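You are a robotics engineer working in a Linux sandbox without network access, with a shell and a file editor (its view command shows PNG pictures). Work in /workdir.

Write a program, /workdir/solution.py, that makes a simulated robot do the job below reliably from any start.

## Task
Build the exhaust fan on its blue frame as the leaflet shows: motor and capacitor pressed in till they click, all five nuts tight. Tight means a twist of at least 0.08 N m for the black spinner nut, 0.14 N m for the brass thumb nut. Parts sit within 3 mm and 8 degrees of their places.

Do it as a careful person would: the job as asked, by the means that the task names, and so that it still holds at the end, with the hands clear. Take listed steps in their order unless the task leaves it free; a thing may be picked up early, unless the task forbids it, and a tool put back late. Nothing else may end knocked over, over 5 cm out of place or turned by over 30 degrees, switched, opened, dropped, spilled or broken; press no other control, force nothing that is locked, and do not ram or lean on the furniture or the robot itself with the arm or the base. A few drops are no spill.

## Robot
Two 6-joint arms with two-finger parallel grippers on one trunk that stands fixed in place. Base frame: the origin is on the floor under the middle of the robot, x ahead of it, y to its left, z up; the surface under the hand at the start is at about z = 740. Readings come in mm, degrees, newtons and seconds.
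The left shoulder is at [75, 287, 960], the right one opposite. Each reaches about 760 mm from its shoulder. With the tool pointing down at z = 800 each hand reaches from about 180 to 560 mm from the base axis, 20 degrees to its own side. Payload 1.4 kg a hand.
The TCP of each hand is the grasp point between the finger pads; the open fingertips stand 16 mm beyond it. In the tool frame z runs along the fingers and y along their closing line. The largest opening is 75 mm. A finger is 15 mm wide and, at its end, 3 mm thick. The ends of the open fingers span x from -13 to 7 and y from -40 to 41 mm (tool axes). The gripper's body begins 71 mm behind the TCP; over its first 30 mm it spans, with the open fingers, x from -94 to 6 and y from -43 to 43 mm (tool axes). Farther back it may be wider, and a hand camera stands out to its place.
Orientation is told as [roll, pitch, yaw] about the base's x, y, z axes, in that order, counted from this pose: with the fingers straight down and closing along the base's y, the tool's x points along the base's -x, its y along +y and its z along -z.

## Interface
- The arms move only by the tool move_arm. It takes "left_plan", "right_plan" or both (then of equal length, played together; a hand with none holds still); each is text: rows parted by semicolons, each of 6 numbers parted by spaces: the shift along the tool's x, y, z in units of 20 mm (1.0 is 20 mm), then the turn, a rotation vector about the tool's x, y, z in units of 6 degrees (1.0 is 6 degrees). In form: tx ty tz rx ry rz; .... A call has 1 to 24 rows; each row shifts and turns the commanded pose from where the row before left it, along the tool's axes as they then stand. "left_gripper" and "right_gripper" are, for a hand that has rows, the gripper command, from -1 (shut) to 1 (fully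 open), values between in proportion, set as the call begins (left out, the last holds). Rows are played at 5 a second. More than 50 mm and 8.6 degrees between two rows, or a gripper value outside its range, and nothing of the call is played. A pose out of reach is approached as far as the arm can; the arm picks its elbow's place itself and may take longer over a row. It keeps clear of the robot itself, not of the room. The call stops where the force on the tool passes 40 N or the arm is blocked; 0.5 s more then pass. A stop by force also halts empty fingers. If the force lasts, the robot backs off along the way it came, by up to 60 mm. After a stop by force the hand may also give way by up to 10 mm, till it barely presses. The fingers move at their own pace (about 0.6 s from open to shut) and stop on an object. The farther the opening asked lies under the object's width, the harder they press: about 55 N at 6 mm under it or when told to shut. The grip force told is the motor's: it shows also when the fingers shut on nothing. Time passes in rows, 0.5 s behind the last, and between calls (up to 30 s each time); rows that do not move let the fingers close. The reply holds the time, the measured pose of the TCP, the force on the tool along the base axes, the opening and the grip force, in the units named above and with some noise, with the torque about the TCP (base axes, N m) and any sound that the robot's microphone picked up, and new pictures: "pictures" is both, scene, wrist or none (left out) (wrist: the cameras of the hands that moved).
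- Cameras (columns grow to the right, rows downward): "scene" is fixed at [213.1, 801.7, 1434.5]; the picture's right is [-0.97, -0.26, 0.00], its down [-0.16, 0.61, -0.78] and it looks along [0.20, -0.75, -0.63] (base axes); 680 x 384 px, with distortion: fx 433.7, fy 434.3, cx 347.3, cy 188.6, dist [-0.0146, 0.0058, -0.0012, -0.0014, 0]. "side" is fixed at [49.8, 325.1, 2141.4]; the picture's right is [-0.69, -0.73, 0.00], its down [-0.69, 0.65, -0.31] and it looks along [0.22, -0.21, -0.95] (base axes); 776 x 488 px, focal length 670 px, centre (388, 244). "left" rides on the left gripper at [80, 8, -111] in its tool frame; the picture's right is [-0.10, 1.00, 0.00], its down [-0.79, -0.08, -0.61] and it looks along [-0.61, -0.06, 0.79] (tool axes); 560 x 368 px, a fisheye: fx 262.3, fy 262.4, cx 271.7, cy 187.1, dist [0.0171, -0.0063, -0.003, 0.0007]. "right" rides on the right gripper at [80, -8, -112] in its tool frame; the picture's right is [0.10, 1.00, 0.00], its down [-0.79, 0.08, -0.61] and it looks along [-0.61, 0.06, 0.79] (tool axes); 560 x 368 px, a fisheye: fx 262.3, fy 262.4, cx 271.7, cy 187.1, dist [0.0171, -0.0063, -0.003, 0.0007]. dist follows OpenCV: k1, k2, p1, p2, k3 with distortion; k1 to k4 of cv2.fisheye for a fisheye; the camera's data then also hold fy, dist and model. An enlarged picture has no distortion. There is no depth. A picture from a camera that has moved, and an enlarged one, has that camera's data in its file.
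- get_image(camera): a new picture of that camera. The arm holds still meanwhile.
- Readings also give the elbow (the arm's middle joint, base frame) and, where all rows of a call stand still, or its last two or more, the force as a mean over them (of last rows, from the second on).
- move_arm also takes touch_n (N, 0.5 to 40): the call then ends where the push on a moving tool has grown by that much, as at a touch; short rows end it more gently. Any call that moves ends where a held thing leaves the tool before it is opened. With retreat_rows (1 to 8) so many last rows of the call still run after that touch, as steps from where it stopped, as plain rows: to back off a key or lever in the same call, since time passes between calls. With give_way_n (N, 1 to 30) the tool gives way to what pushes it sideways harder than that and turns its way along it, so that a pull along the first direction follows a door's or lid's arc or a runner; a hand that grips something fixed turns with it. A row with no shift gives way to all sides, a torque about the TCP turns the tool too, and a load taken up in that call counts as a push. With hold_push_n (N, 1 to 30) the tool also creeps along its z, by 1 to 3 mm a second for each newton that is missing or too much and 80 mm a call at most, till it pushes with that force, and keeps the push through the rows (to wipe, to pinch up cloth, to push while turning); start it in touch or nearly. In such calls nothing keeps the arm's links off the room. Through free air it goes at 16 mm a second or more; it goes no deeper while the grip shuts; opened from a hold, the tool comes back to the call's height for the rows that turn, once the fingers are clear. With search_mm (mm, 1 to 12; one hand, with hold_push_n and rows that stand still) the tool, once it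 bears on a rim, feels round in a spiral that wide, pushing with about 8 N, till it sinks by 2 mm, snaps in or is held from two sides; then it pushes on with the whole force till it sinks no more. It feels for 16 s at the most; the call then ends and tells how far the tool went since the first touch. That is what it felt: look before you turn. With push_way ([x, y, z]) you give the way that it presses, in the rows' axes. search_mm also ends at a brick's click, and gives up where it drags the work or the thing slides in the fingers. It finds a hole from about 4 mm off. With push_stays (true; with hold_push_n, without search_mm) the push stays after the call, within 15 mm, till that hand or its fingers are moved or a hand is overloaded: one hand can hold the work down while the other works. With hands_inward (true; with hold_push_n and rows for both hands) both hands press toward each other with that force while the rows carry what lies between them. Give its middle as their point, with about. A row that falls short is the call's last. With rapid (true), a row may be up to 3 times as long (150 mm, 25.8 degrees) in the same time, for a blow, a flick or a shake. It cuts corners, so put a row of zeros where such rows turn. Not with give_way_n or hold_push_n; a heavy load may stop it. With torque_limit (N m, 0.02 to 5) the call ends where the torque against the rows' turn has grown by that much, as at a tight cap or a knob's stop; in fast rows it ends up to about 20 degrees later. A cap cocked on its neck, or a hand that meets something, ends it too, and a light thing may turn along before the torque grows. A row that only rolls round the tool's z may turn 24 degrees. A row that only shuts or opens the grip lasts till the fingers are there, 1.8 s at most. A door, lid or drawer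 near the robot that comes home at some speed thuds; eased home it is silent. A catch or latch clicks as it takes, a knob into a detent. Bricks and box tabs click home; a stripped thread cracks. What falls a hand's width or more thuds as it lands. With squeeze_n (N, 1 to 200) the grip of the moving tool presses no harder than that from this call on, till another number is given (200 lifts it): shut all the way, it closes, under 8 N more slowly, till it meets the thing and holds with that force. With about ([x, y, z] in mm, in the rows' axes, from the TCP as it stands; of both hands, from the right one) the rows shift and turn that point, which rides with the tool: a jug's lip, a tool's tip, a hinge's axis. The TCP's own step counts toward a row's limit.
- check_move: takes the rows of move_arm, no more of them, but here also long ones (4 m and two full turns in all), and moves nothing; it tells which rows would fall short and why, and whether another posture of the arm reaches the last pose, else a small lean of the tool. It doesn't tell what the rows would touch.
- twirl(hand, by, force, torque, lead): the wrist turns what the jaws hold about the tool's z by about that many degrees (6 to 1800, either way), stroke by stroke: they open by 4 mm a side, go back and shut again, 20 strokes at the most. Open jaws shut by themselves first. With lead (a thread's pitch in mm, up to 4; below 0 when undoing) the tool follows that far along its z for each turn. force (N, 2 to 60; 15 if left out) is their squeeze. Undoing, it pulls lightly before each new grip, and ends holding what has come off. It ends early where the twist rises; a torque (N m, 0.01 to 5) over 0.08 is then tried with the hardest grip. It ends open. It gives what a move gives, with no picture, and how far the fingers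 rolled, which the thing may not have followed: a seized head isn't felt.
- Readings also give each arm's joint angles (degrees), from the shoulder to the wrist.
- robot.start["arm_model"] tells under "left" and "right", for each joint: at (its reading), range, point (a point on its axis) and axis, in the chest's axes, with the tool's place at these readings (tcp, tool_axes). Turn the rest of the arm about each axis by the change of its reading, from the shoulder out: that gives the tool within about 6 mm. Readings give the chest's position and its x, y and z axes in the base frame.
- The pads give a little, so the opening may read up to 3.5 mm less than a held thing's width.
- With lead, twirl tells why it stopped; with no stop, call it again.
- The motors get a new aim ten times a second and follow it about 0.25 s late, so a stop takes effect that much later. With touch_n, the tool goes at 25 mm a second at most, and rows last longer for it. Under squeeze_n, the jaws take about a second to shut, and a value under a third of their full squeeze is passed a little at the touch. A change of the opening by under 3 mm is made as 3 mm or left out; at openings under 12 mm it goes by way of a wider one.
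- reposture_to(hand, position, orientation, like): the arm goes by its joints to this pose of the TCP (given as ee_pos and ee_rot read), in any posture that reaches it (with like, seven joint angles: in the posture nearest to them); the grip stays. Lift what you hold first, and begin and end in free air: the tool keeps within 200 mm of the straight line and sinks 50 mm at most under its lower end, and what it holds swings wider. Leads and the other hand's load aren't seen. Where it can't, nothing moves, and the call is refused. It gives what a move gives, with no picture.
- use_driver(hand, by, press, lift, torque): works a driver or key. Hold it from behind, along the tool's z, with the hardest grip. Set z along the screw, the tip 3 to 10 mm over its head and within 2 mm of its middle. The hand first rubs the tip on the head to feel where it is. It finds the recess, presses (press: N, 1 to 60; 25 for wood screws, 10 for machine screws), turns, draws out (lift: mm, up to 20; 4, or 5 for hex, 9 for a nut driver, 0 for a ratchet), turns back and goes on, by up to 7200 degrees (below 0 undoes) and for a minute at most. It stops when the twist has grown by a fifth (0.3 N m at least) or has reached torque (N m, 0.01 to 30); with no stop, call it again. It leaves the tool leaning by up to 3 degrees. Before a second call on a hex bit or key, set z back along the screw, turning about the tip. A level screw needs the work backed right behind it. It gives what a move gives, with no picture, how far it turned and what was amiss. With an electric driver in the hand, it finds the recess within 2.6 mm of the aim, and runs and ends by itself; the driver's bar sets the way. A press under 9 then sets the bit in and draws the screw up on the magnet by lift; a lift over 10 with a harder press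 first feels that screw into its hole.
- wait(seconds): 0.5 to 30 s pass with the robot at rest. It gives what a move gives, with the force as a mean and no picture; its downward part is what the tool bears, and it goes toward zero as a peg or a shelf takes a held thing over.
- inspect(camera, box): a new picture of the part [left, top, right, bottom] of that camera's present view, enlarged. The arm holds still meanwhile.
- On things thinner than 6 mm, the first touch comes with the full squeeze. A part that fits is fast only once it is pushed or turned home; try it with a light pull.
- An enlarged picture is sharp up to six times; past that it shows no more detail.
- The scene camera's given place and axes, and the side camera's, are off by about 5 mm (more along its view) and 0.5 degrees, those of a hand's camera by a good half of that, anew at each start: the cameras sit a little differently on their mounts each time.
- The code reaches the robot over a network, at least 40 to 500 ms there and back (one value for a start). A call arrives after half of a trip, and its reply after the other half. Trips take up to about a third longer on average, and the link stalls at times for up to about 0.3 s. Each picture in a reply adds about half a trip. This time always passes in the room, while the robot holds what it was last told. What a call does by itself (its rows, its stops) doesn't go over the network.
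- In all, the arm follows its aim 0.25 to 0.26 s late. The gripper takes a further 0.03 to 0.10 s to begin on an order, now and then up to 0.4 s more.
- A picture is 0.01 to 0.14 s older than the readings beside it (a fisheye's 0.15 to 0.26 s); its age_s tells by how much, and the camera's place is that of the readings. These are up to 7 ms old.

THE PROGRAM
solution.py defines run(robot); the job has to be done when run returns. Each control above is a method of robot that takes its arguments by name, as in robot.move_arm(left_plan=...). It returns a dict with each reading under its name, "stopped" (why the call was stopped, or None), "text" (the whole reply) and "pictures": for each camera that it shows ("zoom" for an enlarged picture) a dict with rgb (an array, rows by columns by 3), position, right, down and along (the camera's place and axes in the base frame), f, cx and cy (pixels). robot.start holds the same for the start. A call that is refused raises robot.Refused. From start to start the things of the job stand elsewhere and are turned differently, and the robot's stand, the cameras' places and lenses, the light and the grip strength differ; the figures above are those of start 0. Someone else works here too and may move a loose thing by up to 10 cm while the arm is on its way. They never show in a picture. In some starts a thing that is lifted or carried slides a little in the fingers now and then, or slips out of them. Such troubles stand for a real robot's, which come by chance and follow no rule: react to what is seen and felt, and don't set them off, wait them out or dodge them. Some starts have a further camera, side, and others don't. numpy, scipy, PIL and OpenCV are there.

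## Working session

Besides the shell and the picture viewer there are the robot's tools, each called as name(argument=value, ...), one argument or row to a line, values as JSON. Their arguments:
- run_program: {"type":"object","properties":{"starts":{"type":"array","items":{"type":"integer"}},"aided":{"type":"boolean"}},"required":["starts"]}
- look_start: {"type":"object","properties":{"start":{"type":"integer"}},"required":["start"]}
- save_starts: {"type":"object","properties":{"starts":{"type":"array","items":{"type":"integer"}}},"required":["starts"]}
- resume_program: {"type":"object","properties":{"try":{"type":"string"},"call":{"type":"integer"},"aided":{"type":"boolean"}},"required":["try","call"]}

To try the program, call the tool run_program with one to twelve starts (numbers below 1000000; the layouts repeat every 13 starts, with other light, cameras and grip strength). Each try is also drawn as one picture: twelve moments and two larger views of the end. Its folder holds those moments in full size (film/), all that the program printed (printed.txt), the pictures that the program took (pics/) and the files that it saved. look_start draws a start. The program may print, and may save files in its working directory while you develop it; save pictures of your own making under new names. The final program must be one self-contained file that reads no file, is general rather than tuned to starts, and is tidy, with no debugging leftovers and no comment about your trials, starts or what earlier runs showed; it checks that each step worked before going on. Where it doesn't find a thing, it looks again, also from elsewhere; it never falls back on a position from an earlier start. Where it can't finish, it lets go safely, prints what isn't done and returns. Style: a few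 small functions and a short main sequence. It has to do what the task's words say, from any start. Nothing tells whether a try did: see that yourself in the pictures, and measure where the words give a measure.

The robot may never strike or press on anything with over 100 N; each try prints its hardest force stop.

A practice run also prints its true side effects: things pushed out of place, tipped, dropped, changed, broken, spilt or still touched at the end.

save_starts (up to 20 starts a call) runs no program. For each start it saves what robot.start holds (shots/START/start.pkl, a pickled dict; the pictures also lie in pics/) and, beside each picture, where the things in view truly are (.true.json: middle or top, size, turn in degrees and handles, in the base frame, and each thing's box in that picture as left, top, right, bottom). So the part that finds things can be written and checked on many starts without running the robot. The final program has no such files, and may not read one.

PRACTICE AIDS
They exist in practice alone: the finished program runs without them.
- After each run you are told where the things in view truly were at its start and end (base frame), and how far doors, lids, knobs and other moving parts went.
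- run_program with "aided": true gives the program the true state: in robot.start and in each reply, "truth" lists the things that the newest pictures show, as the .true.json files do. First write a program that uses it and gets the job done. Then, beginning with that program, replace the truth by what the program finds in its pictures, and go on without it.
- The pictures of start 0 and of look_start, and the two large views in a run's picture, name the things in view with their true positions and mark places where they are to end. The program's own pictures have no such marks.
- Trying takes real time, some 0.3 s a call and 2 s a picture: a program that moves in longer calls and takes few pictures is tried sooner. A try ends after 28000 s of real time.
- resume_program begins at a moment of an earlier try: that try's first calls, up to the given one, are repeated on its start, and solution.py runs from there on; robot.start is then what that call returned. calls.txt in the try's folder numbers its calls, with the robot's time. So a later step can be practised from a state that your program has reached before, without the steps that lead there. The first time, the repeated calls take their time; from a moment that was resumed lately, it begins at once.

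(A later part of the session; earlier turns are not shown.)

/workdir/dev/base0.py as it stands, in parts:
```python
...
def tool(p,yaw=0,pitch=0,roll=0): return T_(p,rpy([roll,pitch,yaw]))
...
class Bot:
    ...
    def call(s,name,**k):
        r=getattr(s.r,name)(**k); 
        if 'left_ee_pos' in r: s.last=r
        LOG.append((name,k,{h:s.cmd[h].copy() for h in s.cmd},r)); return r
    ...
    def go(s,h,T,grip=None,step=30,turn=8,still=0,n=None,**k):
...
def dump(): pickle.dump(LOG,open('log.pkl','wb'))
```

run_program(
  starts=[0],
  aided=true,
)

```text
start 0: the program ran to its end; ended at 45 s after 55 calls; force stops 0; side effects: none; picture: runs/003_start0/film.png
truly, at the start (base frame, mm): blue exhaust fan frame middle [466.0, 63.0, 791.0], turned -93.0 degrees; yellow shaft collar middle [451.0, -110.0, 746.0], turned -125.0 degrees; small red rotor middle [282.0, 52.0, 755.0], turned -121.0 degrees; cream duct ring middle [375.0, 307.0, 756.0], turned -96.0 degrees; small black guard middle [557.0, 255.0, 759.0], turned 178.0 degrees; long spacer middle [368.0, -85.0, 786.0], turned 90.0 degrees; long spacer middle [368.0, -135.0, 786.0], turned 90.0 degrees; long spacer middle [368.0, -185.0, 786.0], turned 90.0 degrees; long spacer middle [368.0, -235.0, 786.0], turned 90.0 degrees; small grey motor middle [569.0, -94.0, 762.0], turned -175.0 degrees; small round capacitor middle [447.0, -293.0, 750.0], turned -71.0 degrees; black spinner nut middle [346.0, -288.0, 749.0], turned -7.0 degrees; brass thumb nut middle [238.0, -323.0, 747.0], turned 77.0 degrees; brass thumb nut middle [490.0, -210.0, 747.0], turned 107.0 degrees; brass thumb nut middle [286.0, -319.0, 747.0], turned -39.0 degrees; brass thumb nut middle [213.0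, -138.0, 747.0], turned -171.0 degrees
truly, at the end (base frame, mm): blue exhaust fan frame middle [466.0, 63.0, 791.0], turned -93.0 degrees; yellow shaft collar middle [451.0, -110.0, 746.0], turned -125.0 degrees; small red rotor middle [282.0, 52.0, 755.0], turned -121.0 degrees; cream duct ring middle [375.0, 307.0, 756.0], turned -96.0 degrees; small black guard middle [557.0, 255.0, 759.0], turned 178.0 degrees; long spacer middle [368.0, -85.0, 786.0], turned 90.0 degrees; long spacer middle [368.0, -135.0, 786.0], turned 90.0 degrees; long spacer middle [368.0, -185.0, 786.0], turned 90.0 degrees; long spacer middle [368.0, -235.0, 786.0], turned 90.0 degrees; small grey motor middle [569.0, -94.0, 762.0], turned -175.0 degrees; small round capacitor middle [447.0, -293.0, 750.0], turned -71.0 degrees; black spinner nut middle [346.0, -288.0, 749.0], turned -7.0 degrees; brass thumb nut middle [238.0, -323.0, 747.0], turned 77.0 degrees; brass thumb nut middle [490.0, -210.0, 747.0], turned 107.0 degrees; brass thumb nut middle [286.0, -319.0, 747.0], turned -39.0 degrees; brass thumb nut middle [213.0, -138.0, 747.0], turned -171.0 degrees
935.] err [1.8 0.1 0.9] [ 0.  -0.6 -0.3] q [31.7, 48.9, 0.0, 44.9, 85.6, 90.3, 1.5] F [-9.9, 7.1, -3.1] w 74.9
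left t 29.3 cmd [420.  76. 936.] err [1.8 0.2 1. ] [ 0.1 -0.5 -0.3] q [31.7, 49.0, 0.0, 44.6, 86.0, 90.3, 1.4] F [1.1, 0.4, 2.3] w 74.9
left t 30.1 cmd [420.  76. 937.] err [1.9 0.1 0.9] [ 0.  -0.6 -0.2] q [31.7, 49.1, 0.0, 44.2, 86.2, 90.3, 1.4] F [-10.2, 7.8, -3.9] w 74.9
left t 30.9 cmd [420.  76. 938.] err [1.9 0.2 1.2] [-0.1 -0.5 -0.2] q [31.7, 49.1, 0.0, 43.8, 86.6, 90.3, 1.4] F [-9.7, 7.5, -4.1] w 74.9
left t 31.7 cmd [420.  76. 937.] err [1.7 0.3 2. ] [ 0.1 -0.5 -0.2] q [31.7, 49.1, 0.0, 43.9, 86.6, 90.3, 1.5] F [0.2, 0.1, 2.3] w 74.9
left t 32.5 cmd [420.  76. 936.] err [0.8 1.7 1.5] [ 0.3 -0.2 -0.2] q [31.6, 49.1, 0.0, 44.4, 86.5, 90.3, 1.4] F [1.5, 0.0, 1.9] w 74.9
left t 33.3 cmd [420.  76. 935.] err [-0.2  2.   1.2] [ 0.5  0.2 -0.2] q [31.6, 49.1, 0.0, 44.7, 86.5, 90.3, 1.4] F [3.8, -2.0, 2.1] w 74.9
left t 34.1 cmd [420.  76. 934.] err [-0.3  1.6  0.7] [ 0.5  0.2 -0.2] q [31.7, 49.1, 0.0, 45.1, 86.2, 90.3, 1.5] F [4.3, -2.5, 1.1] w 74.9
left t 34.9 cmd [420.  76. 933.] err [-0.3  1.6  0.2] [ 0.5  0.2 -0.2] q [31.7, 49.1, 0.0, 45.4, 85.9, 90.3, 1.5] F [4.3, -3.2, 1.9] w 74.9
left t 35.7 cmd [420.  76. 932.] err [0.1 1.4 0.9] [ 0.4  0.1 -0.2] q [31.7, 49.2, 0.0, 45.4, 85.7, 90.3, 1.5] F [4.8, -2.6, 2.1] w 74.9
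left t 36.5 cmd [420.  76. 931.] err [-0.4  2.4 -1.2] [ 0.6  0.5 -0.1] q [31.6, 49.1, 0.0, 46.2, 85.3, 90.3, 1.5] F [8.7, -4.7, 1.8] w 74.9
left t 37.2 cmd [420.  76. 930.] err [-0.6  2.4 -1.7] [ 0.7  0.5 -0.2] q [31.6, 49.1, 0.0, 46.7, 85.0, 90.3, 1.5] F [9.3, -6.3, 2.3] w 74.9
left t 38.0 cmd [420.  76. 929.] err [-0.8  1.6 -1.1] [ 0.6  0.5 -0.2] q [31.7, 49.1, 0.0, 46.7, 84.9, 90.3, 1.5] F [3.9, -0.8, -0.2] w 74.9
left t 38.8 cmd [420.  76. 928.] err [-1.3  1.7 -1.8] [ 0.7  0.5 -0.2] q [31.7, 49.0, 0.0, 47.4, 84.5, 90.3, 1.5] F [10.6, -6.5, 1.2] w 74.9
left t 39.6 cmd [420.  76. 927.] err [-1.3  1.9 -2. ] [ 0.7  0.5 -0.2] q [31.7, 48.9, 0.0, 47.8, 84.1, 90.2, 1.5] F [10.6, -6.9, 1.4] w 74.9
left t 40.4 cmd [420.  76. 926.] err [-1.3  1.8 -2.1] [ 0.7  0.5 -0.2] q [31.7, 48.8, 0.0, 48.2, 83.8, 90.2, 1.5] F [11.0, -5.9, 2.2] w 74.9
left t 42.2 cmd [500.  63. 900.] err [-0.7  2.4 -2.9] [0.6 0.6 0.5] q [28.1, 39.8, 0.0, 70.5, 45.6, 89.7, -1.4] F [6.9, -3.3, -0.1] w 74.9
left t 44.4 cmd [520.  63. 950.] err [-2.6  1.1 -3.2] [ 0.3  1.1 -0.6] q [30.5, 26.4, 0.0, 87.5, 23.9, 103.8, 14.5] F [8.1, -4.8, 1.1] w 74.9
every row is in reach
```

```bash
cd /workdir; head -75 runs/003_start0/printed.txt | cut -c1-250; ls runs/003_start0 runs/003_start0/pics
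```

```text
right t 1.8 cmd [ 250. -330. 1000.] err [-2.4  1.5  1.7] [ 0.1  0.6 -1.4] q [-7.3, -7.7, 0.0, 106.9, 81.4, 90.0, -5.9] F [4.1, -0.8, 2.8] w 74.9
clock: 1.8
left_ee_pos: [261.7, 85.5, 1019.0]
left_ee_rot: [-0.2, -0.6, -0.5]
left_ft_force: [0.2, -0.5, 0.0]
left_wrist_torque: [0.03, 0.01, 0.0]
left_width: 74.9
left_grasp_force: 0.2
left_joint angles: [41.3, 12.1, 0.0, 82.2, 85.2, 90.3, 40.9]
left_elbow: [116.0, 249.9, 1217.9]
right_ee_pos: [247.6, -328.5, 1001.7]
right_ee_rot: [0.1, 0.6, -1.4]
right_ft_force: [4.1, -0.8, 2.8]
right_wrist_torque: [0.02, 0.03, -0.07]
right_width: 74.9
right_grasp_force: 0.1
right_joint angles: [-7.3, -7.7, 0.0, 106.9, 81.4, 90.0, -5.9]
right_elbow: [45.2, -297.9, 1222.0]
right joints allow a turn about the tool's z of: [130.0, -120.0]
chest position: [-0.1, 0.0, 960.0]
chest axes: [[1.0, 0.0, 0.0], [0.0, 1.0, 0.0], [0.0, 0.0, 1.0]]
left t 4.2 cmd [420.  80. 930.] err [ 0.7 -1.5  1.4] [ 0.  -0.6  0.6] q [31.4, 47.8, 0.0, 48.1, 83.7, 90.3, 2.1] F [-10.8, 5.0, -3.2] w 74.9
taken
left t 5.5 cmd [420.  80. 930.] err [ 0.8 -1.5  1.4] [ 0.1 -0.5  0.6] q [31.4, 47.8, 0.0, 48.0, 83.7, 90.3, 2.0] F [-10.2, 5.1, -3.5] w 74.9
left t 6.5 cmd [420.  80. 930.] err [ 0.8 -1.5  1.4] [ 0.1 -0.5  0.6] q [31.4, 47.8, 0.0, 48.0, 83.7, 90.3, 2.0] F [-10.8, 4.9, -2.3] w 74.9
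left t 7.5 cmd [420.  80. 930.] err [ 0.8 -1.5  1.4] [ 0.  -0.6  0.6] q [31.4, 47.8, 0.0, 48.0, 83.7, 90.3, 2.0] F [-8.6, 4.8, -1.4] w 74.9
left t 8.4 cmd [420.  80. 930.] err [ 0.9 -1.5  1.3] [ 0.  -0.6  0.6] q [31.4, 47.9, 0.0, 48.0, 83.7, 90.3, 2.0] F [-8.7, 5.0, -3.1] w 74.9
left t 9.2 cmd [420.  81. 930.] err [ 1.  -2.1  1.3] [ 0.1 -0.5  0.6] q [31.4, 47.9, 0.0, 48.0, 83.7, 90.3, 2.0] F [-9.7, 5.1, -3.2] w 74.9
left t 10.0 cmd [420.  82. 930.] err [ 0.8 -1.5  0.6] [ 0.2 -0.3  0.6] q [31.3, 47.8, 0.0, 48.2, 83.7, 90.3, 1.8] F [-0.6, -0.9, 0.7] w 74.9
left t 10.8 cmd [420.  83. 930.] err [ 1.  -2.4  0.8] [ 0.1 -0.4  0.5] q [31.2, 47.8, 0.0, 48.2, 83.7, 90.3, 1.8] F [2.0, -2.2, 1.4] w 74.9
left t 11.6 cmd [420.  84. 930.] err [ 0.1 -1.9 -0.7] [0.4 0.  0.5] q [31.1, 47.8, 0.0, 48.7, 83.7, 90.3, 1.6] F [8.9, -5.6, 1.9] w 74.9
left t 12.4 cmd [420.  85. 930.] err [-0.5 -1.  -2. ] [0.6 0.4 0.5] q [31.0, 47.7, 0.0, 49.2, 83.7, 90.3, 1.5] F [10.5, -6.7, 2.8] w 74.9
left t 13.2 cmd [420.  86. 930.] err [-1.6 -0.2 -1.6] [0.6 0.5 0.5] q [30.8, 47.4, 0.0, 49.7, 83.7, 90.3, 1.4] F [10.5, -6.7, 2.2] w 74.9
left t 14.0 cmd [420.  87. 930.] err [-1.9  0.3 -1.2] [0.7 0.5 0.5] q [30.7, 47.0, 0.0, 50.2, 83.5, 90.3, 1.2] F [10.8, -7.1, 2.5] w 74.9
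left t 14.9 cmd [420.  88. 930.] err [-2.   0.7 -1.5] [0.7 0.5 0.5] q [30.6, 46.7, 0.0, 50.8, 83.2, 90.3, 1.1] F [8.8, -5.8, 1.2] w 74.9
left t 15.7 cmd [420.  87. 930.] err [-1.2  1.  -0.9] [0.5 0.3 0.4] q [30.6, 46.8, 0.0, 50.5, 83.2, 90.3, 1.0] F [-3.4, 2.0, -2.8] w 74.9
left t 16.4 cmd [420.  86. 930.] err [-0.2  0.3  0.6] [ 0.3 -0.1  0.3] q [30.7, 46.8, 0.0, 50.1, 83.2, 90.3, 1.1] F [-8.3, 3.8, -2.6] w 74.9
left t 17.2 cmd [420.  85. 930.] err [0.3 0.9 0.8] [ 0.3 -0.1  0.3] q [30.7, 46.9, 0.0, 49.8, 83.2, 90.3, 1.1] F [-10.1, 5.3, -3.7] w 74.9
left t 18.0 cmd [420.  84. 930.] err [0.7 0.7 0.9] [ 0.2 -0.2  0.2] q [30.8, 47.0, 0.0, 49.6, 83.3, 90.3, 1.1] F [-10.5, 7.1, -2.1] w 74.9
left t 18.8 cmd [420.  83. 930.] err [0.8 1.7 0.9] [ 0.2 -0.2  0.2] q [30.8, 47.0, 0.0, 49.6, 83.3, 90.3, 1.1] F [-8.0, 5.6, -2.1] w 74.9
left t 19.6 cmd [420.  82. 930.] err [1.9 1.2 1.1] [ 0.1 -0.5  0.1] q [30.9, 47.3, 0.0, 49.0, 83.3, 90.3, 1.1] F [-8.1, 5.7, -1.7] w 74.9
left t 20.4 cmd [420.  81. 930.] err [2.1 1.1 1.2] [ 0.  -0.6  0.1] q [31.0, 47.5, 0.0, 48.6, 83.4, 90.3, 1.1] F [-9.4, 6.6, -2.9] w 74.9
left t 21.2 cmd [420.  80. 930.] err [2.  0.5 1. ] [ 0.  -0.6 -0.1] q [31.3, 47.7, 0.0, 48.3, 83.5, 90.3, 1.1] F [-2.8, 2.6, -0.1] w 74.9
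left t 22.0 cmd [420.  79. 930.] err [2.3 0.5 1. ] [ 0.  -0.6 -0.2] q [31.3, 48.0, 0.0, 47.7, 83.8, 90.3, 1.1] F [-9.4, 6.6, -2.8] w 74.9
left t 22.8 cmd [420.  78. 930.] err [2.6 0.9 1.2] [ 0.  -0.6 -0.2] q [31.4, 48.3, 0.0, 47.2, 84.0, 90.3, 1.1] F [-10.5, 5.7, -4.1] w 74.9
left t 23.6 cmd [420.  77. 930.] err [2.3 0.5 1.2] [ 0.  -0.6 -0.3] q [31.6, 48.4, 0.0, 47.0, 84.1, 90.3, 1.2] F [-8.6, 7.3, -2.7] w 74.9
left t 24.5 cmd [420.  76. 930.] err [2.  0.2 1.5] [ 0.  -0.6 -0.3] q [31.7, 48.7, 0.0, 46.5, 84.3, 90.3, 1.4] F [-9.6, 7.4, -2.4] w 74.9
left t 25.3 cmd [420.  76. 931.] err [2.2 0.1 1.3] [ 0.  -0.6 -0.3] q [31.7, 48.8, 0.0, 46.0, 84.7, 90.3, 1.4] F [-9.4, 6.8, -3.2] w 74.9
left t 26.1 cmd [420.  76. 932.] err [ 1.7 -0.1  0.7] [ 0.1 -0.5 -0.3] q [31.7, 48.8, 0.0, 46.0, 84.8, 90.3, 1.5] F [3.7, -2.0, 1.8] w 74.9
left t 26.9 cmd [420.  76. 933.] err [2.1 0.  1.7] [ 0.  -0.6 -0.3] q [31.7, 48.9, 0.0, 45.4, 85.3, 90.3, 1.5] F [-10.1, 7.0, -2.4] w 74.9
left t 27.6 cmd [420.  76. 934.] err [1.9 0.2 0.8] [ 0.  -0.6 -0.3] q [31.7, 48.9, 0.0, 45.4, 85.3, 90.3, 1.5] F [-10.6, 6.7, -3.1] w 74.9
left t 28.4 cmd [420.  76. 935.] err [1.8 0.1 0.9] [ 0.  -0.6 -0.3] q [31.7, 48.9, 0.0, 44.9, 85.6, 90.3, 1.5] F [-9.9, 7.1, -3.1] w 74.9
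left t 29.3 cmd [420.  76. 936.] err [1.8 0.2 1. ] [ 0.1 -0.5 -0.3] q [31.7, 49.0, 0.0, 44.6, 86.0, 90.3, 1.4] F [1.1, 0.4, 2.3] w 74.9
left t 30.1 cmd [420.  76. 937.] err [1.9 0.1 0.9] [ 0.  -0.6 -0.2] q [31.7, 49.1, 0.0, 44.2, 86.2, 90.3, 1.4] F [-10.2, 7.8, -3.9] w 74.9
left t 30.9 cmd [420.  76. 938.] err [1.9 0.2 1.2] [-0.1 -0.5 -0.2] q [31.7, 49.1, 0.0, 43.8, 86.6, 90.3, 1.4] F [-9.7, 7.5, -4.1] w 74.9
left t 31.7 cmd [420.  76. 937.] err [1.7 0.3 2. ] [ 0.1 -0.5 -0.2] q [31.7, 49.1, 0.0, 43.9, 86.6, 90.3, 1.5] F [0.2, 0.1, 2.3] w 74.9
left t 32.5 cmd [420.  76. 936.] err [0.8 1.7 1.5] [ 0.3 -0.2 -0.2] q [31.6, 49.1, 0.0, 44.4, 86.5, 90.3, 1.4] F [1.5, 0.0, 1.9] w 74.9
left t 33.3 cmd [420.  76. 935.] err [-0.2  2.   1.2] [ 0.5  0.2 -0.2] q [31.6, 49.1, 0.0, 44.7, 86.5, 90.3, 1.4] F [3.8, -2.0, 2.1] w 74.9
left t 34.1 cmd [420.  76. 934.] err [-0.3  1.6  0.7] [ 0.5  0.2 -0.2] q [31.7, 49.1, 0.0, 45.1, 86.2, 90.3, 1.5] F [4.3, -2.5, 1.1] w 74.9
left t 34.9 cmd [420.  76. 933.] err [-0.3  1.6  0.2] [ 0.5  0.2 -0.2] q [31.7, 49.1, 0.0, 45.4, 85.9, 90.3, 1.5] F [4.3, -3.2, 1.9] w 74.9
left t 35.7 cmd [420.  76. 932.] err [0.1 1.4 0.9] [ 0.4  0.1 -0.2] q [31.7, 49.2, 0.0, 45.4, 85.7, 90.3, 1.5] F [4.8, -2.6, 2.1] w 74.9
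left t 36.5 cmd [420.  76. 931.] err [-0.4  2.4 -1.2] [ 0.6  0.5 -0.1] q [31.6, 49.1, 0.0, 46.2, 85.3, 90.3, 1.5] F [8.7, -4.7, 1.8] w 74.9
left t 37.2 cmd [420.  76. 930.] err [-0.6  2.4 -1.7] [ 0.7  0.5 -0.2] q [31.6, 49.1, 0.0, 46.7, 85.0, 90.3, 1.5] F [9.3, -6.3, 2.3] w 74.9
left t 38.0 cmd [420.  76. 929.] err [-0.8  1.6 -1.1] [ 0.6  0.5 -0.2] q [31.7, 49.1, 0.0, 46.7, 84.9, 90.3, 1.5] F [3.9, -0.8, -0.2] w 74.9
left t 38.8 cmd [420.  76. 928.] err [-1.3  1.7 -1.8] [ 0.7  0.5 -0.2] q [31.7, 49.0, 0.0, 47.4, 84.5, 90.3, 1.5] F [10.6, -6.5, 1.2] w 74.9
left t 39.6 cmd [420.  76. 927.] err [-1.3  1.9 -2. ] [ 0.7  0.5 -0.2] q [31.7, 48.9, 0.0, 47.8, 84.1, 90.2, 1.5] F [10.6, -6.9, 1.4] w 74.9
left t 40.4 cmd [420.  76. 926.] err [-1.3  1.8 -2.1] [ 0.7  0.5 -0.2] q [31.7, 48.8, 0.0, 48.2, 83.8, 90.2, 1.5] F [11.0, -5.9, 2.2] w 74.9
left t 42.2 cmd [500.  63. 900.] err [-0.7  2.4 -2.9] [0.6 0.6 0.5] q [28.1, 39.8, 0.0, 70.5, 45.6, 89.7, -1.4] F [6.9, -3.3, -0.1] w 74.9
left t 44.4 cmd [520.  63. 950.] err [-2.6  1.1 -3.2] [ 0.3  1.1 -0.6] q [30.5, 26.4, 0.0, 87.5, 23.9, 103.8, 14.5] F [8.1, -4.8, 1.1] w 74.9
every row is in reach
runs/003_start0:
calls.txt
film
film.png
log.pkl
pics
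printed.txt
solution.py

runs/003_start0/pics:
000_left.json
000_left.png
000_right.json
000_right.png
000_scene.json
000_scene.png
000_side.json
000_side.png
003_left.json
003_left.png
004_zoom.json
004_zoom.png
057_left.json
057_left.png
058_zoom.json
058_zoom.png
059_zoom.json
059_zoom.png
062_left.json
062_left.png
```

```bash
cd /workdir; cat > dev/mont.py <<'EOF'
import sys, cv2, numpy as np
out=sys.argv[1]; cols=int(sys.argv[2]); sc=float(sys.argv[3]); fs=sys.argv[4:]
ims=[]
for f in fs:
    im=cv2.imread(f)
    if sc!=1: im=cv2.resize(im,None,fx=sc,fy=sc,interpolation=cv2.INTER_CUBIC if sc>1 else cv2.INTER_AREA)
    cv2.putText(im,f.split('/')[-1][:-4],(3,14),0,0.45,(0,255,255),1); ims.append(im)
h=max(i.shape[0] for i in ims); w=max(i.shape[1] for i in ims)
rows=(len(ims)+cols-1)//cols
M=np.zeros((rows*h,cols*w,3),np.uint8)
for k,i in enumerate(ims): M[k//cols*h:k//cols*h+i.shape[0],k%cols*w:k%cols*w+i.shape[1]]=i
cv2.imwrite(out,M)
EOF
P=runs/003_start0/pics; python3 dev/mont.py v/m.png 2 1.2 $P/003_left.png $P/004_zoom.png $P/057_left.png $P/058_zoom.png $P/059_zoom.png $P/062_left.png; cat $P/003_left.json $P/004_zoom.json
```

```text
{"position": [355.5, 124.5, 1042.0], "right": [0.5726, 0.8198, 0.0069], "down": [0.6428, -0.4542, 0.6169], "along": [0.5089, -0.3489, -0.787], "f": 262.3, "cx": 271.7, "cy": 187.1, "fy": 262.4, "dist": [0.0171, -0.0063, -0.003, 0.0007], "model": "fisheye", "age_s": 0.187}{"position": [355.5, 124.6, 1042.0], "right": [0.5729, 0.8196, 0.0069], "down": [0.6428, -0.4545, 0.6168], "along": [0.5086, -0.349, -0.7871], "f": 642.9, "cx": 254.1, "cy": 442.5, "age_s": 0.194}
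```

View /workdir/v/m.png

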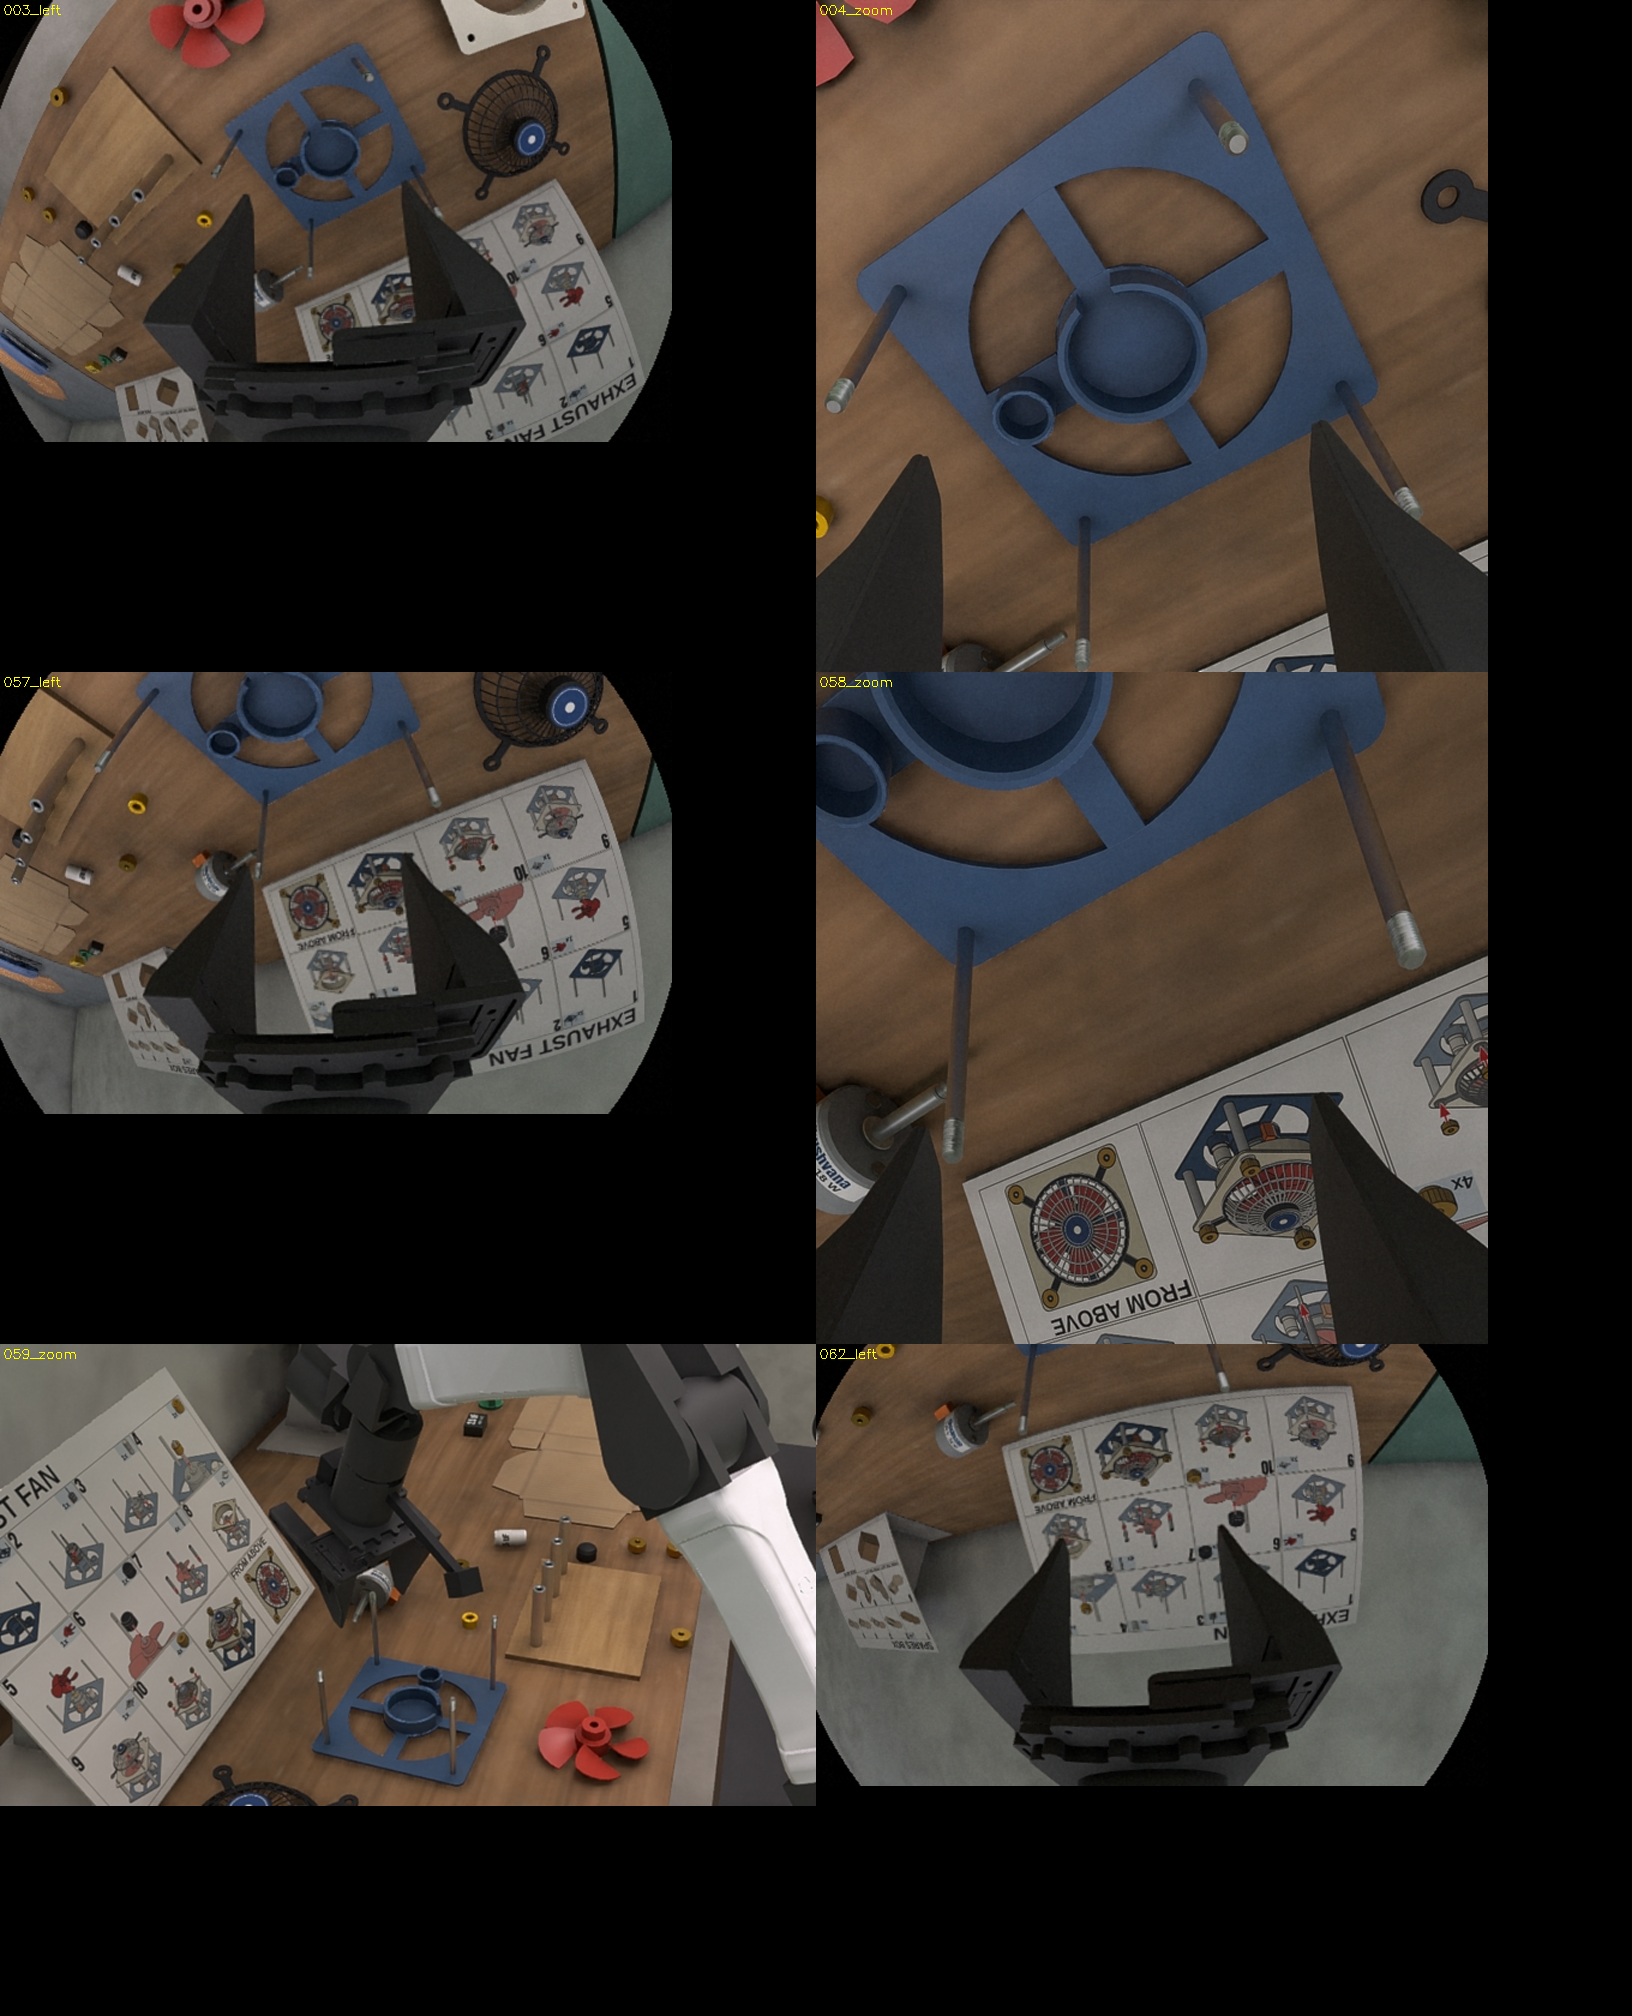

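```bash
cd /workdir; cat >> dev/base0.py <<'EOF'
def project(c,P):
    d=np.atleast_2d(P)-c['position']; x,y,z=d@c['right'],d@c['down'],d@c['along']
    if c.get('model')=='fisheye':
        r=np.hypot(x,y)+1e-9; t=np.arctan2(r,z); k=c['dist']; s=t*(1+k[0]*t**2+k[1]*t**4+k[2]*t**6+k[3]*t**8)/r
        return np.c_[c['cx']+c['f']*x*s,c['cy']+c.get('fy',c['f'])*y*s]
    return np.c_[c['cx']+c['f']*x/z,c['cy']+c.get('fy',c['f'])*y/z]
def zoom_at(b,cam,c,P,mm):
    u,v=project(c,np.array(P,float))[0]; h=c['f']*mm/np.linalg.norm(np.array(P)-c['position'])/2
    H,W=c['rgb'].shape[:2]
    box=[max(0,u-h),max(0,v-h),min(W,u+h),min(H,v+h)]
    try:
        r=b.call('inspect',camera=cam,box=[int(x) for x in box]); print(r['text'],r['pictures']['zoom']['rgb'].shape, box); return r['pictures']['zoom']
    except b.r.Refused as e: print('refused',e)
EOF
cat dev/base0.py > solution.py; cat >> solution.py <<'EOF'
def run(robot):
    b=Bot(robot)
    r=b.go('right',tool([250,-330,1000],0))
    r=b.go('left',tool([520,63,950],-10,-45),still=2)
    c=b.call('get_image',camera='left')['pictures']['left']
    for box in ([150,60,250,190],[220,50,320,180],[300,40,400,170],[370,30,470,160],[150,130,250,260],[230,130,330,260],[300,120,400,250],[370,110,470,240]):
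        b.call('inspect',camera='left',box=box)
    r=b.go('left',tool([560,63,970],-10,-70),still=2)
    c=b.call('get_image',camera='left')['pictures']['left']
    for box in ([150,30,270,150],[250,20,370,140],[350,10,470,130],[170,90,290,210],[260,80,380,200],[350,70,470,190]):
        b.call('inspect',camera='left',box=box)
    dump()
EOF
```

```text
(no output)
```

run_program(
  starts=[0],
)

```text
start 0: the program ran to its end; ended at 8 s after 19 calls; force stops 0; side effects: none; picture: runs/004_start0/film.png
truly, at the start (base frame, mm): blue exhaust fan frame middle [466.0, 63.0, 791.0], turned -93.0 degrees; yellow shaft collar middle [451.0, -110.0, 746.0], turned -125.0 degrees; small red rotor middle [282.0, 52.0, 755.0], turned -121.0 degrees; cream duct ring middle [375.0, 307.0, 756.0], turned -96.0 degrees; small black guard middle [557.0, 255.0, 759.0], turned 178.0 degrees; long spacer middle [368.0, -85.0, 786.0], turned 90.0 degrees; long spacer middle [368.0, -135.0, 786.0], turned 90.0 degrees; long spacer middle [368.0, -185.0, 786.0], turned 90.0 degrees; long spacer middle [368.0, -235.0, 786.0], turned 90.0 degrees; small grey motor middle [569.0, -94.0, 762.0], turned -175.0 degrees; small round capacitor middle [447.0, -293.0, 750.0], turned -71.0 degrees; black spinner nut middle [346.0, -288.0, 749.0], turned -7.0 degrees; brass thumb nut middle [238.0, -323.0, 747.0], turned 77.0 degrees; brass thumb nut middle [490.0, -210.0, 747.0], turned 107.0 degrees; brass thumb nut middle [286.0, -319.0, 747.0], turned -39.0 degrees; brass thumb nut middle [213.0, -138.0, 747.0], turned -171.0 degrees
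truly, at the end (base frame, mm): blue exhaust fan frame middle [466.0, 63.0, 791.0], turned -93.0 degrees; yellow shaft collar middle [451.0, -110.0, 746.0], turned -125.0 degrees; small red rotor middle [282.0, 52.0, 755.0], turned -121.0 degrees; cream duct ring middle [375.0, 307.0, 756.0], turned -96.0 degrees; small black guard middle [557.0, 255.0, 759.0], turned 178.0 degrees; long spacer middle [368.0, -85.0, 786.0], turned 90.0 degrees; long spacer middle [368.0, -135.0, 786.0], turned 90.0 degrees; long spacer middle [368.0, -185.0, 786.0], turned 90.0 degrees; long spacer middle [368.0, -235.0, 786.0], turned 90.0 degrees; small grey motor middle [569.0, -94.0, 762.0], turned -175.0 degrees; small round capacitor middle [447.0, -293.0, 750.0], turned -71.0 degrees; black spinner nut middle [346.0, -288.0, 749.0], turned -7.0 degrees; brass thumb nut middle [238.0, -323.0, 747.0], turned 77.0 degrees; brass thumb nut middle [490.0, -210.0, 747.0], turned 107.0 degrees; brass thumb nut middle [286.0, -319.0, 747.0], turned -39.0 degrees; brass thumb nut middle [213.0, -138.0, 747.0], turned -171.0 degrees
right t 1.8 cmd [ 250. -330. 1000.] err [-2.5  1.6  1.8] [ 0.1  0.6 -1.4] q [-7.3, -7.7, 0.0, 106.9, 81.4, 90.0, -5.8] F [4.0, -0.9, 3.0] w 74.9
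left t 4.6 cmd [520.  63. 950.] err [-2.4 -1.4  0.6] [-0.5  0.5  0. ] q [30.7, 26.0, 0.0, 87.6, 23.5, 104.0, 15.5] F [-2.7, 0.0, 1.8] w 74.9
left t 7.5 cmd [560.  63. 970.] err [-2.3 -2.  -3.2] [-0.1  0.9 -0.1] q [30.7, 22.9, 0.0, 106.3, -16.9, 109.0, 7.9] F [6.9, -3.4, 0.1] w 74.9
```

```bash
cd /workdir; P=runs/004_start0/pics; ls $P/*.png; python3 - <<'EOF'
import cv2,glob,numpy as np
fs=sorted(glob.glob('runs/004_start0/pics/*zoom.png'))
ims=[cv2.rotate(cv2.imread(f),cv2.ROTATE_180) for f in fs]
ims=[cv2.resize(i,(480,480)) for i in ims]
cv2.imwrite('v/m.png',np.vstack([np.hstack(ims[4:8][::-1]),np.hstack(ims[0:4][::-1])]))
cv2.imwrite('v/m2.png',np.vstack([np.hstack(ims[11:14][::-1]),np.hstack(ims[8:11][::-1])]))
EOF
```

```text
runs/004_start0/pics/000_left.png
runs/004_start0/pics/000_right.png
runs/004_start0/pics/000_scene.png
runs/004_start0/pics/000_side.png
runs/004_start0/pics/003_left.png
runs/004_start0/pics/004_zoom.png
runs/004_start0/pics/005_zoom.png
runs/004_start0/pics/006_zoom.png
runs/004_start0/pics/008_zoom.png
runs/004_start0/pics/009_zoom.png
runs/004_start0/pics/010_zoom.png
runs/004_start0/pics/011_zoom.png
runs/004_start0/pics/012_zoom.png
runs/004_start0/pics/014_left.png
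runs/004_start0/pics/015_zoom.png
runs/004_start0/pics/016_zoom.png
runs/004_start0/pics/017_zoom.png
runs/004_start0/pics/018_zoom.png
runs/004_start0/pics/019_zoom.png
runs/004_start0/pics/020_zoom.png
```

View /workdir/v/m.png

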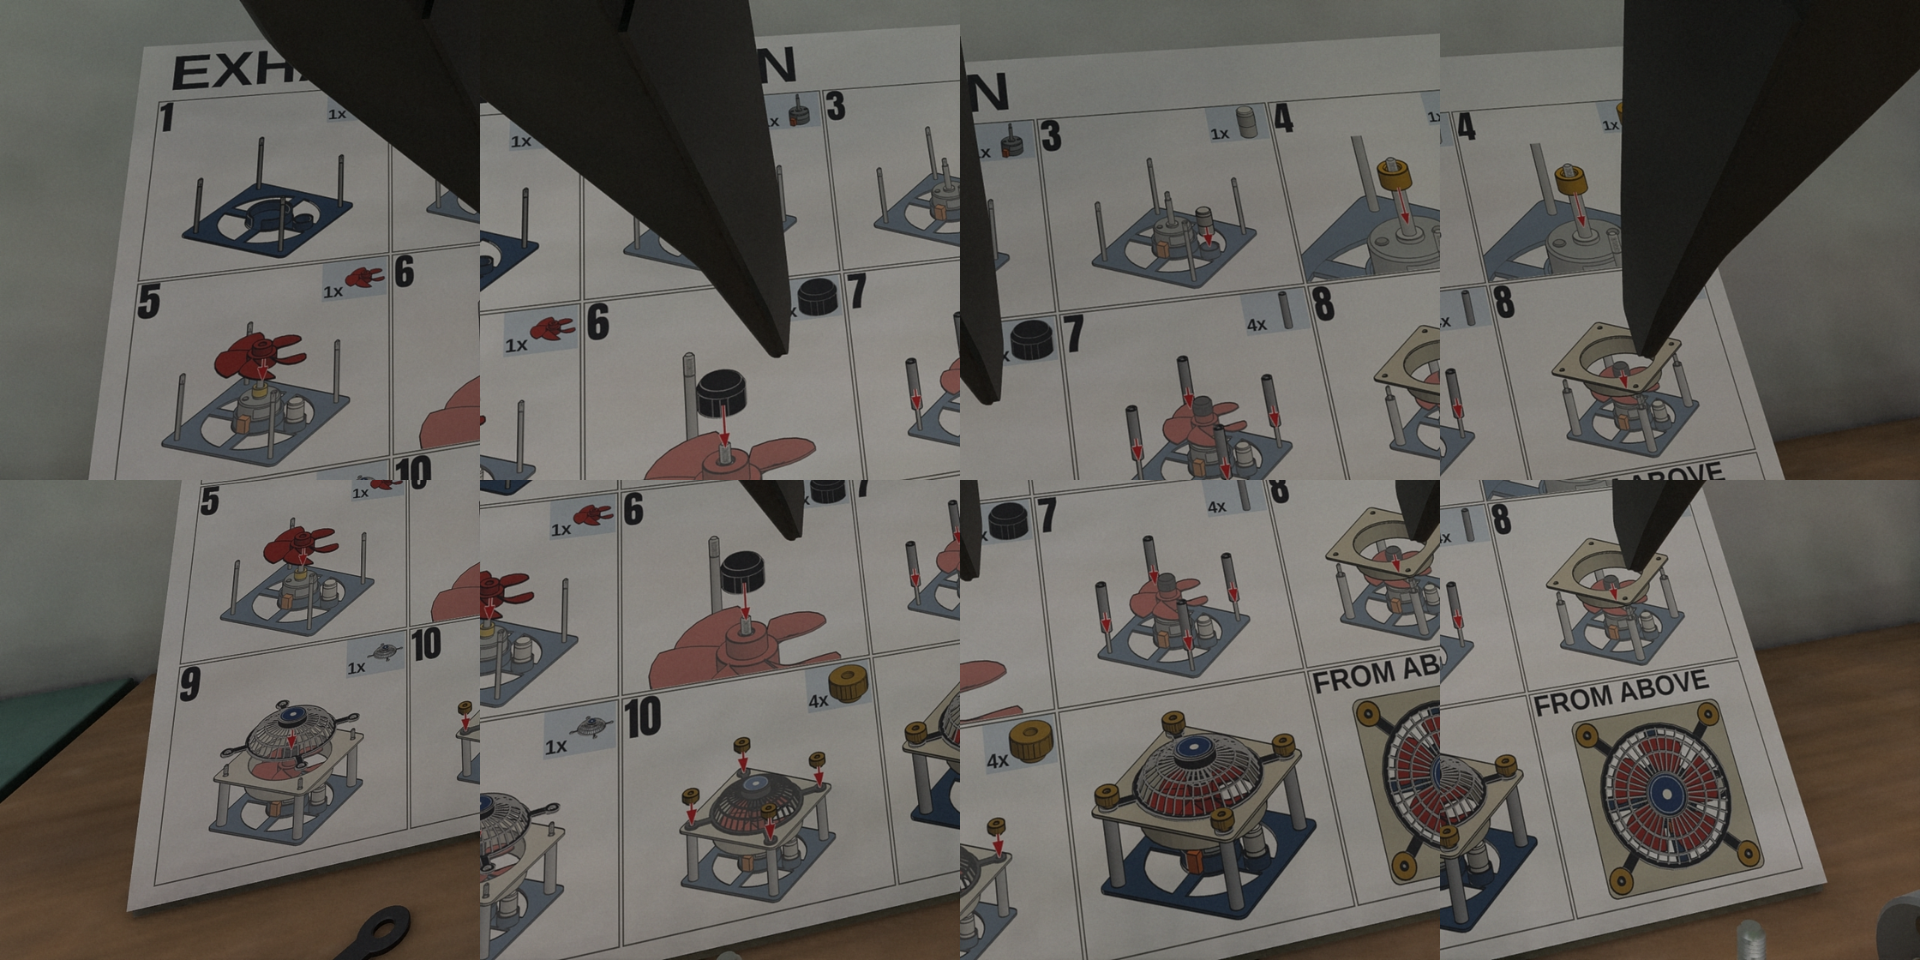

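View /workdir/v/m2.png

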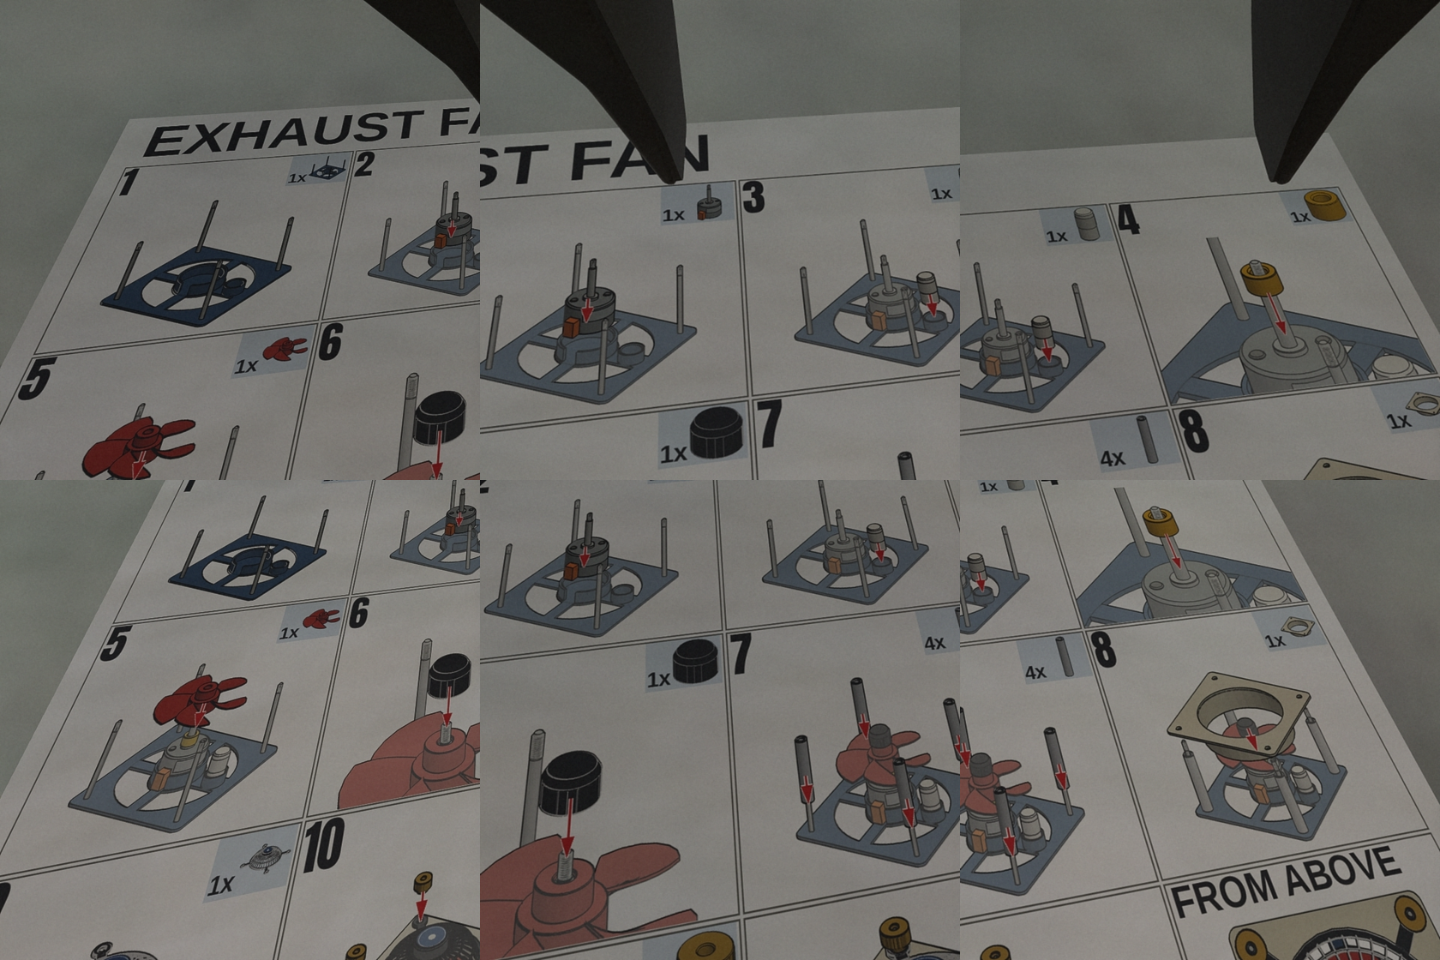

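```bash
cd /workdir; cat dev/base0.py > solution.py; cat >> solution.py <<'EOF'
def run(robot):
    b=Bot(robot)
    tr={}
    for t in robot.start['truth']: tr.setdefault(t['name'],[]).append(t['centre'])
    def shot(h,T,items):
        b.go(h,T,still=2)
        c=b.call('get_image',camera=h)['pictures'][h]
        for n,mm in items:
            zoom_at(b,h,c,tr[n][0] if isinstance(n,str) else n,mm)
    b.go('left',tool([300,250,1000],0))
    shot('right',tool([500,-130,880],10,-20),[('small grey motor',130),('yellow shaft collar',70),([490,-210,747],70)])
    shot('right',tool([545,-100,830],30,-25),[('small grey motor',120),('yellow shaft collar',70)])
    b.go('right',tool([500,-200,900],10,-20))
    shot('right',tool([455,-290,815],0,-10),[('small round capacitor',70)])
    b.go('right',tool([400,-290,880],0,0))
    shot('right',tool([380,-200,870],0,0),[([368,-185,800],100),([368,-185,820],40),('black spinner nut',60)])
    shot('right',tool([300,-320,810],0,0),[([286,-319,747],60),('black spinner nut',60)])
    b.go('right',tool([300,-320,950],0,0))
    shot('left',tool([300,60,860],-20,0),[('small red rotor',140),('small red rotor',60)])
    shot('left',tool([380,300,900],0,0),[('cream duct ring',240),([375+66,307-66,773],60)])
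    shot('left',tool([530,255,880],0,-15),[('small black guard',220),('small black guard',100)])
    shot('left',tool([466,63,870],-30,-10),[([466,63,750],110),([466+62,63+70,835],40)])
    # gripper views
    b.go('left',tool([350,200,1000],0,0))
    b.go('right',tool([300,-100,1000],70,-50))
    c=b.call('get_image',camera='right')['pictures']['right']
    zoom_at(b,'right',c,[350,200,1060],300)
    c=b.call('get_image',camera='scene')['pictures']['scene']
    zoom_at(b,'scene',c,[350,200,1060],300)
    dump()
EOF
```

```text
(no output)
```

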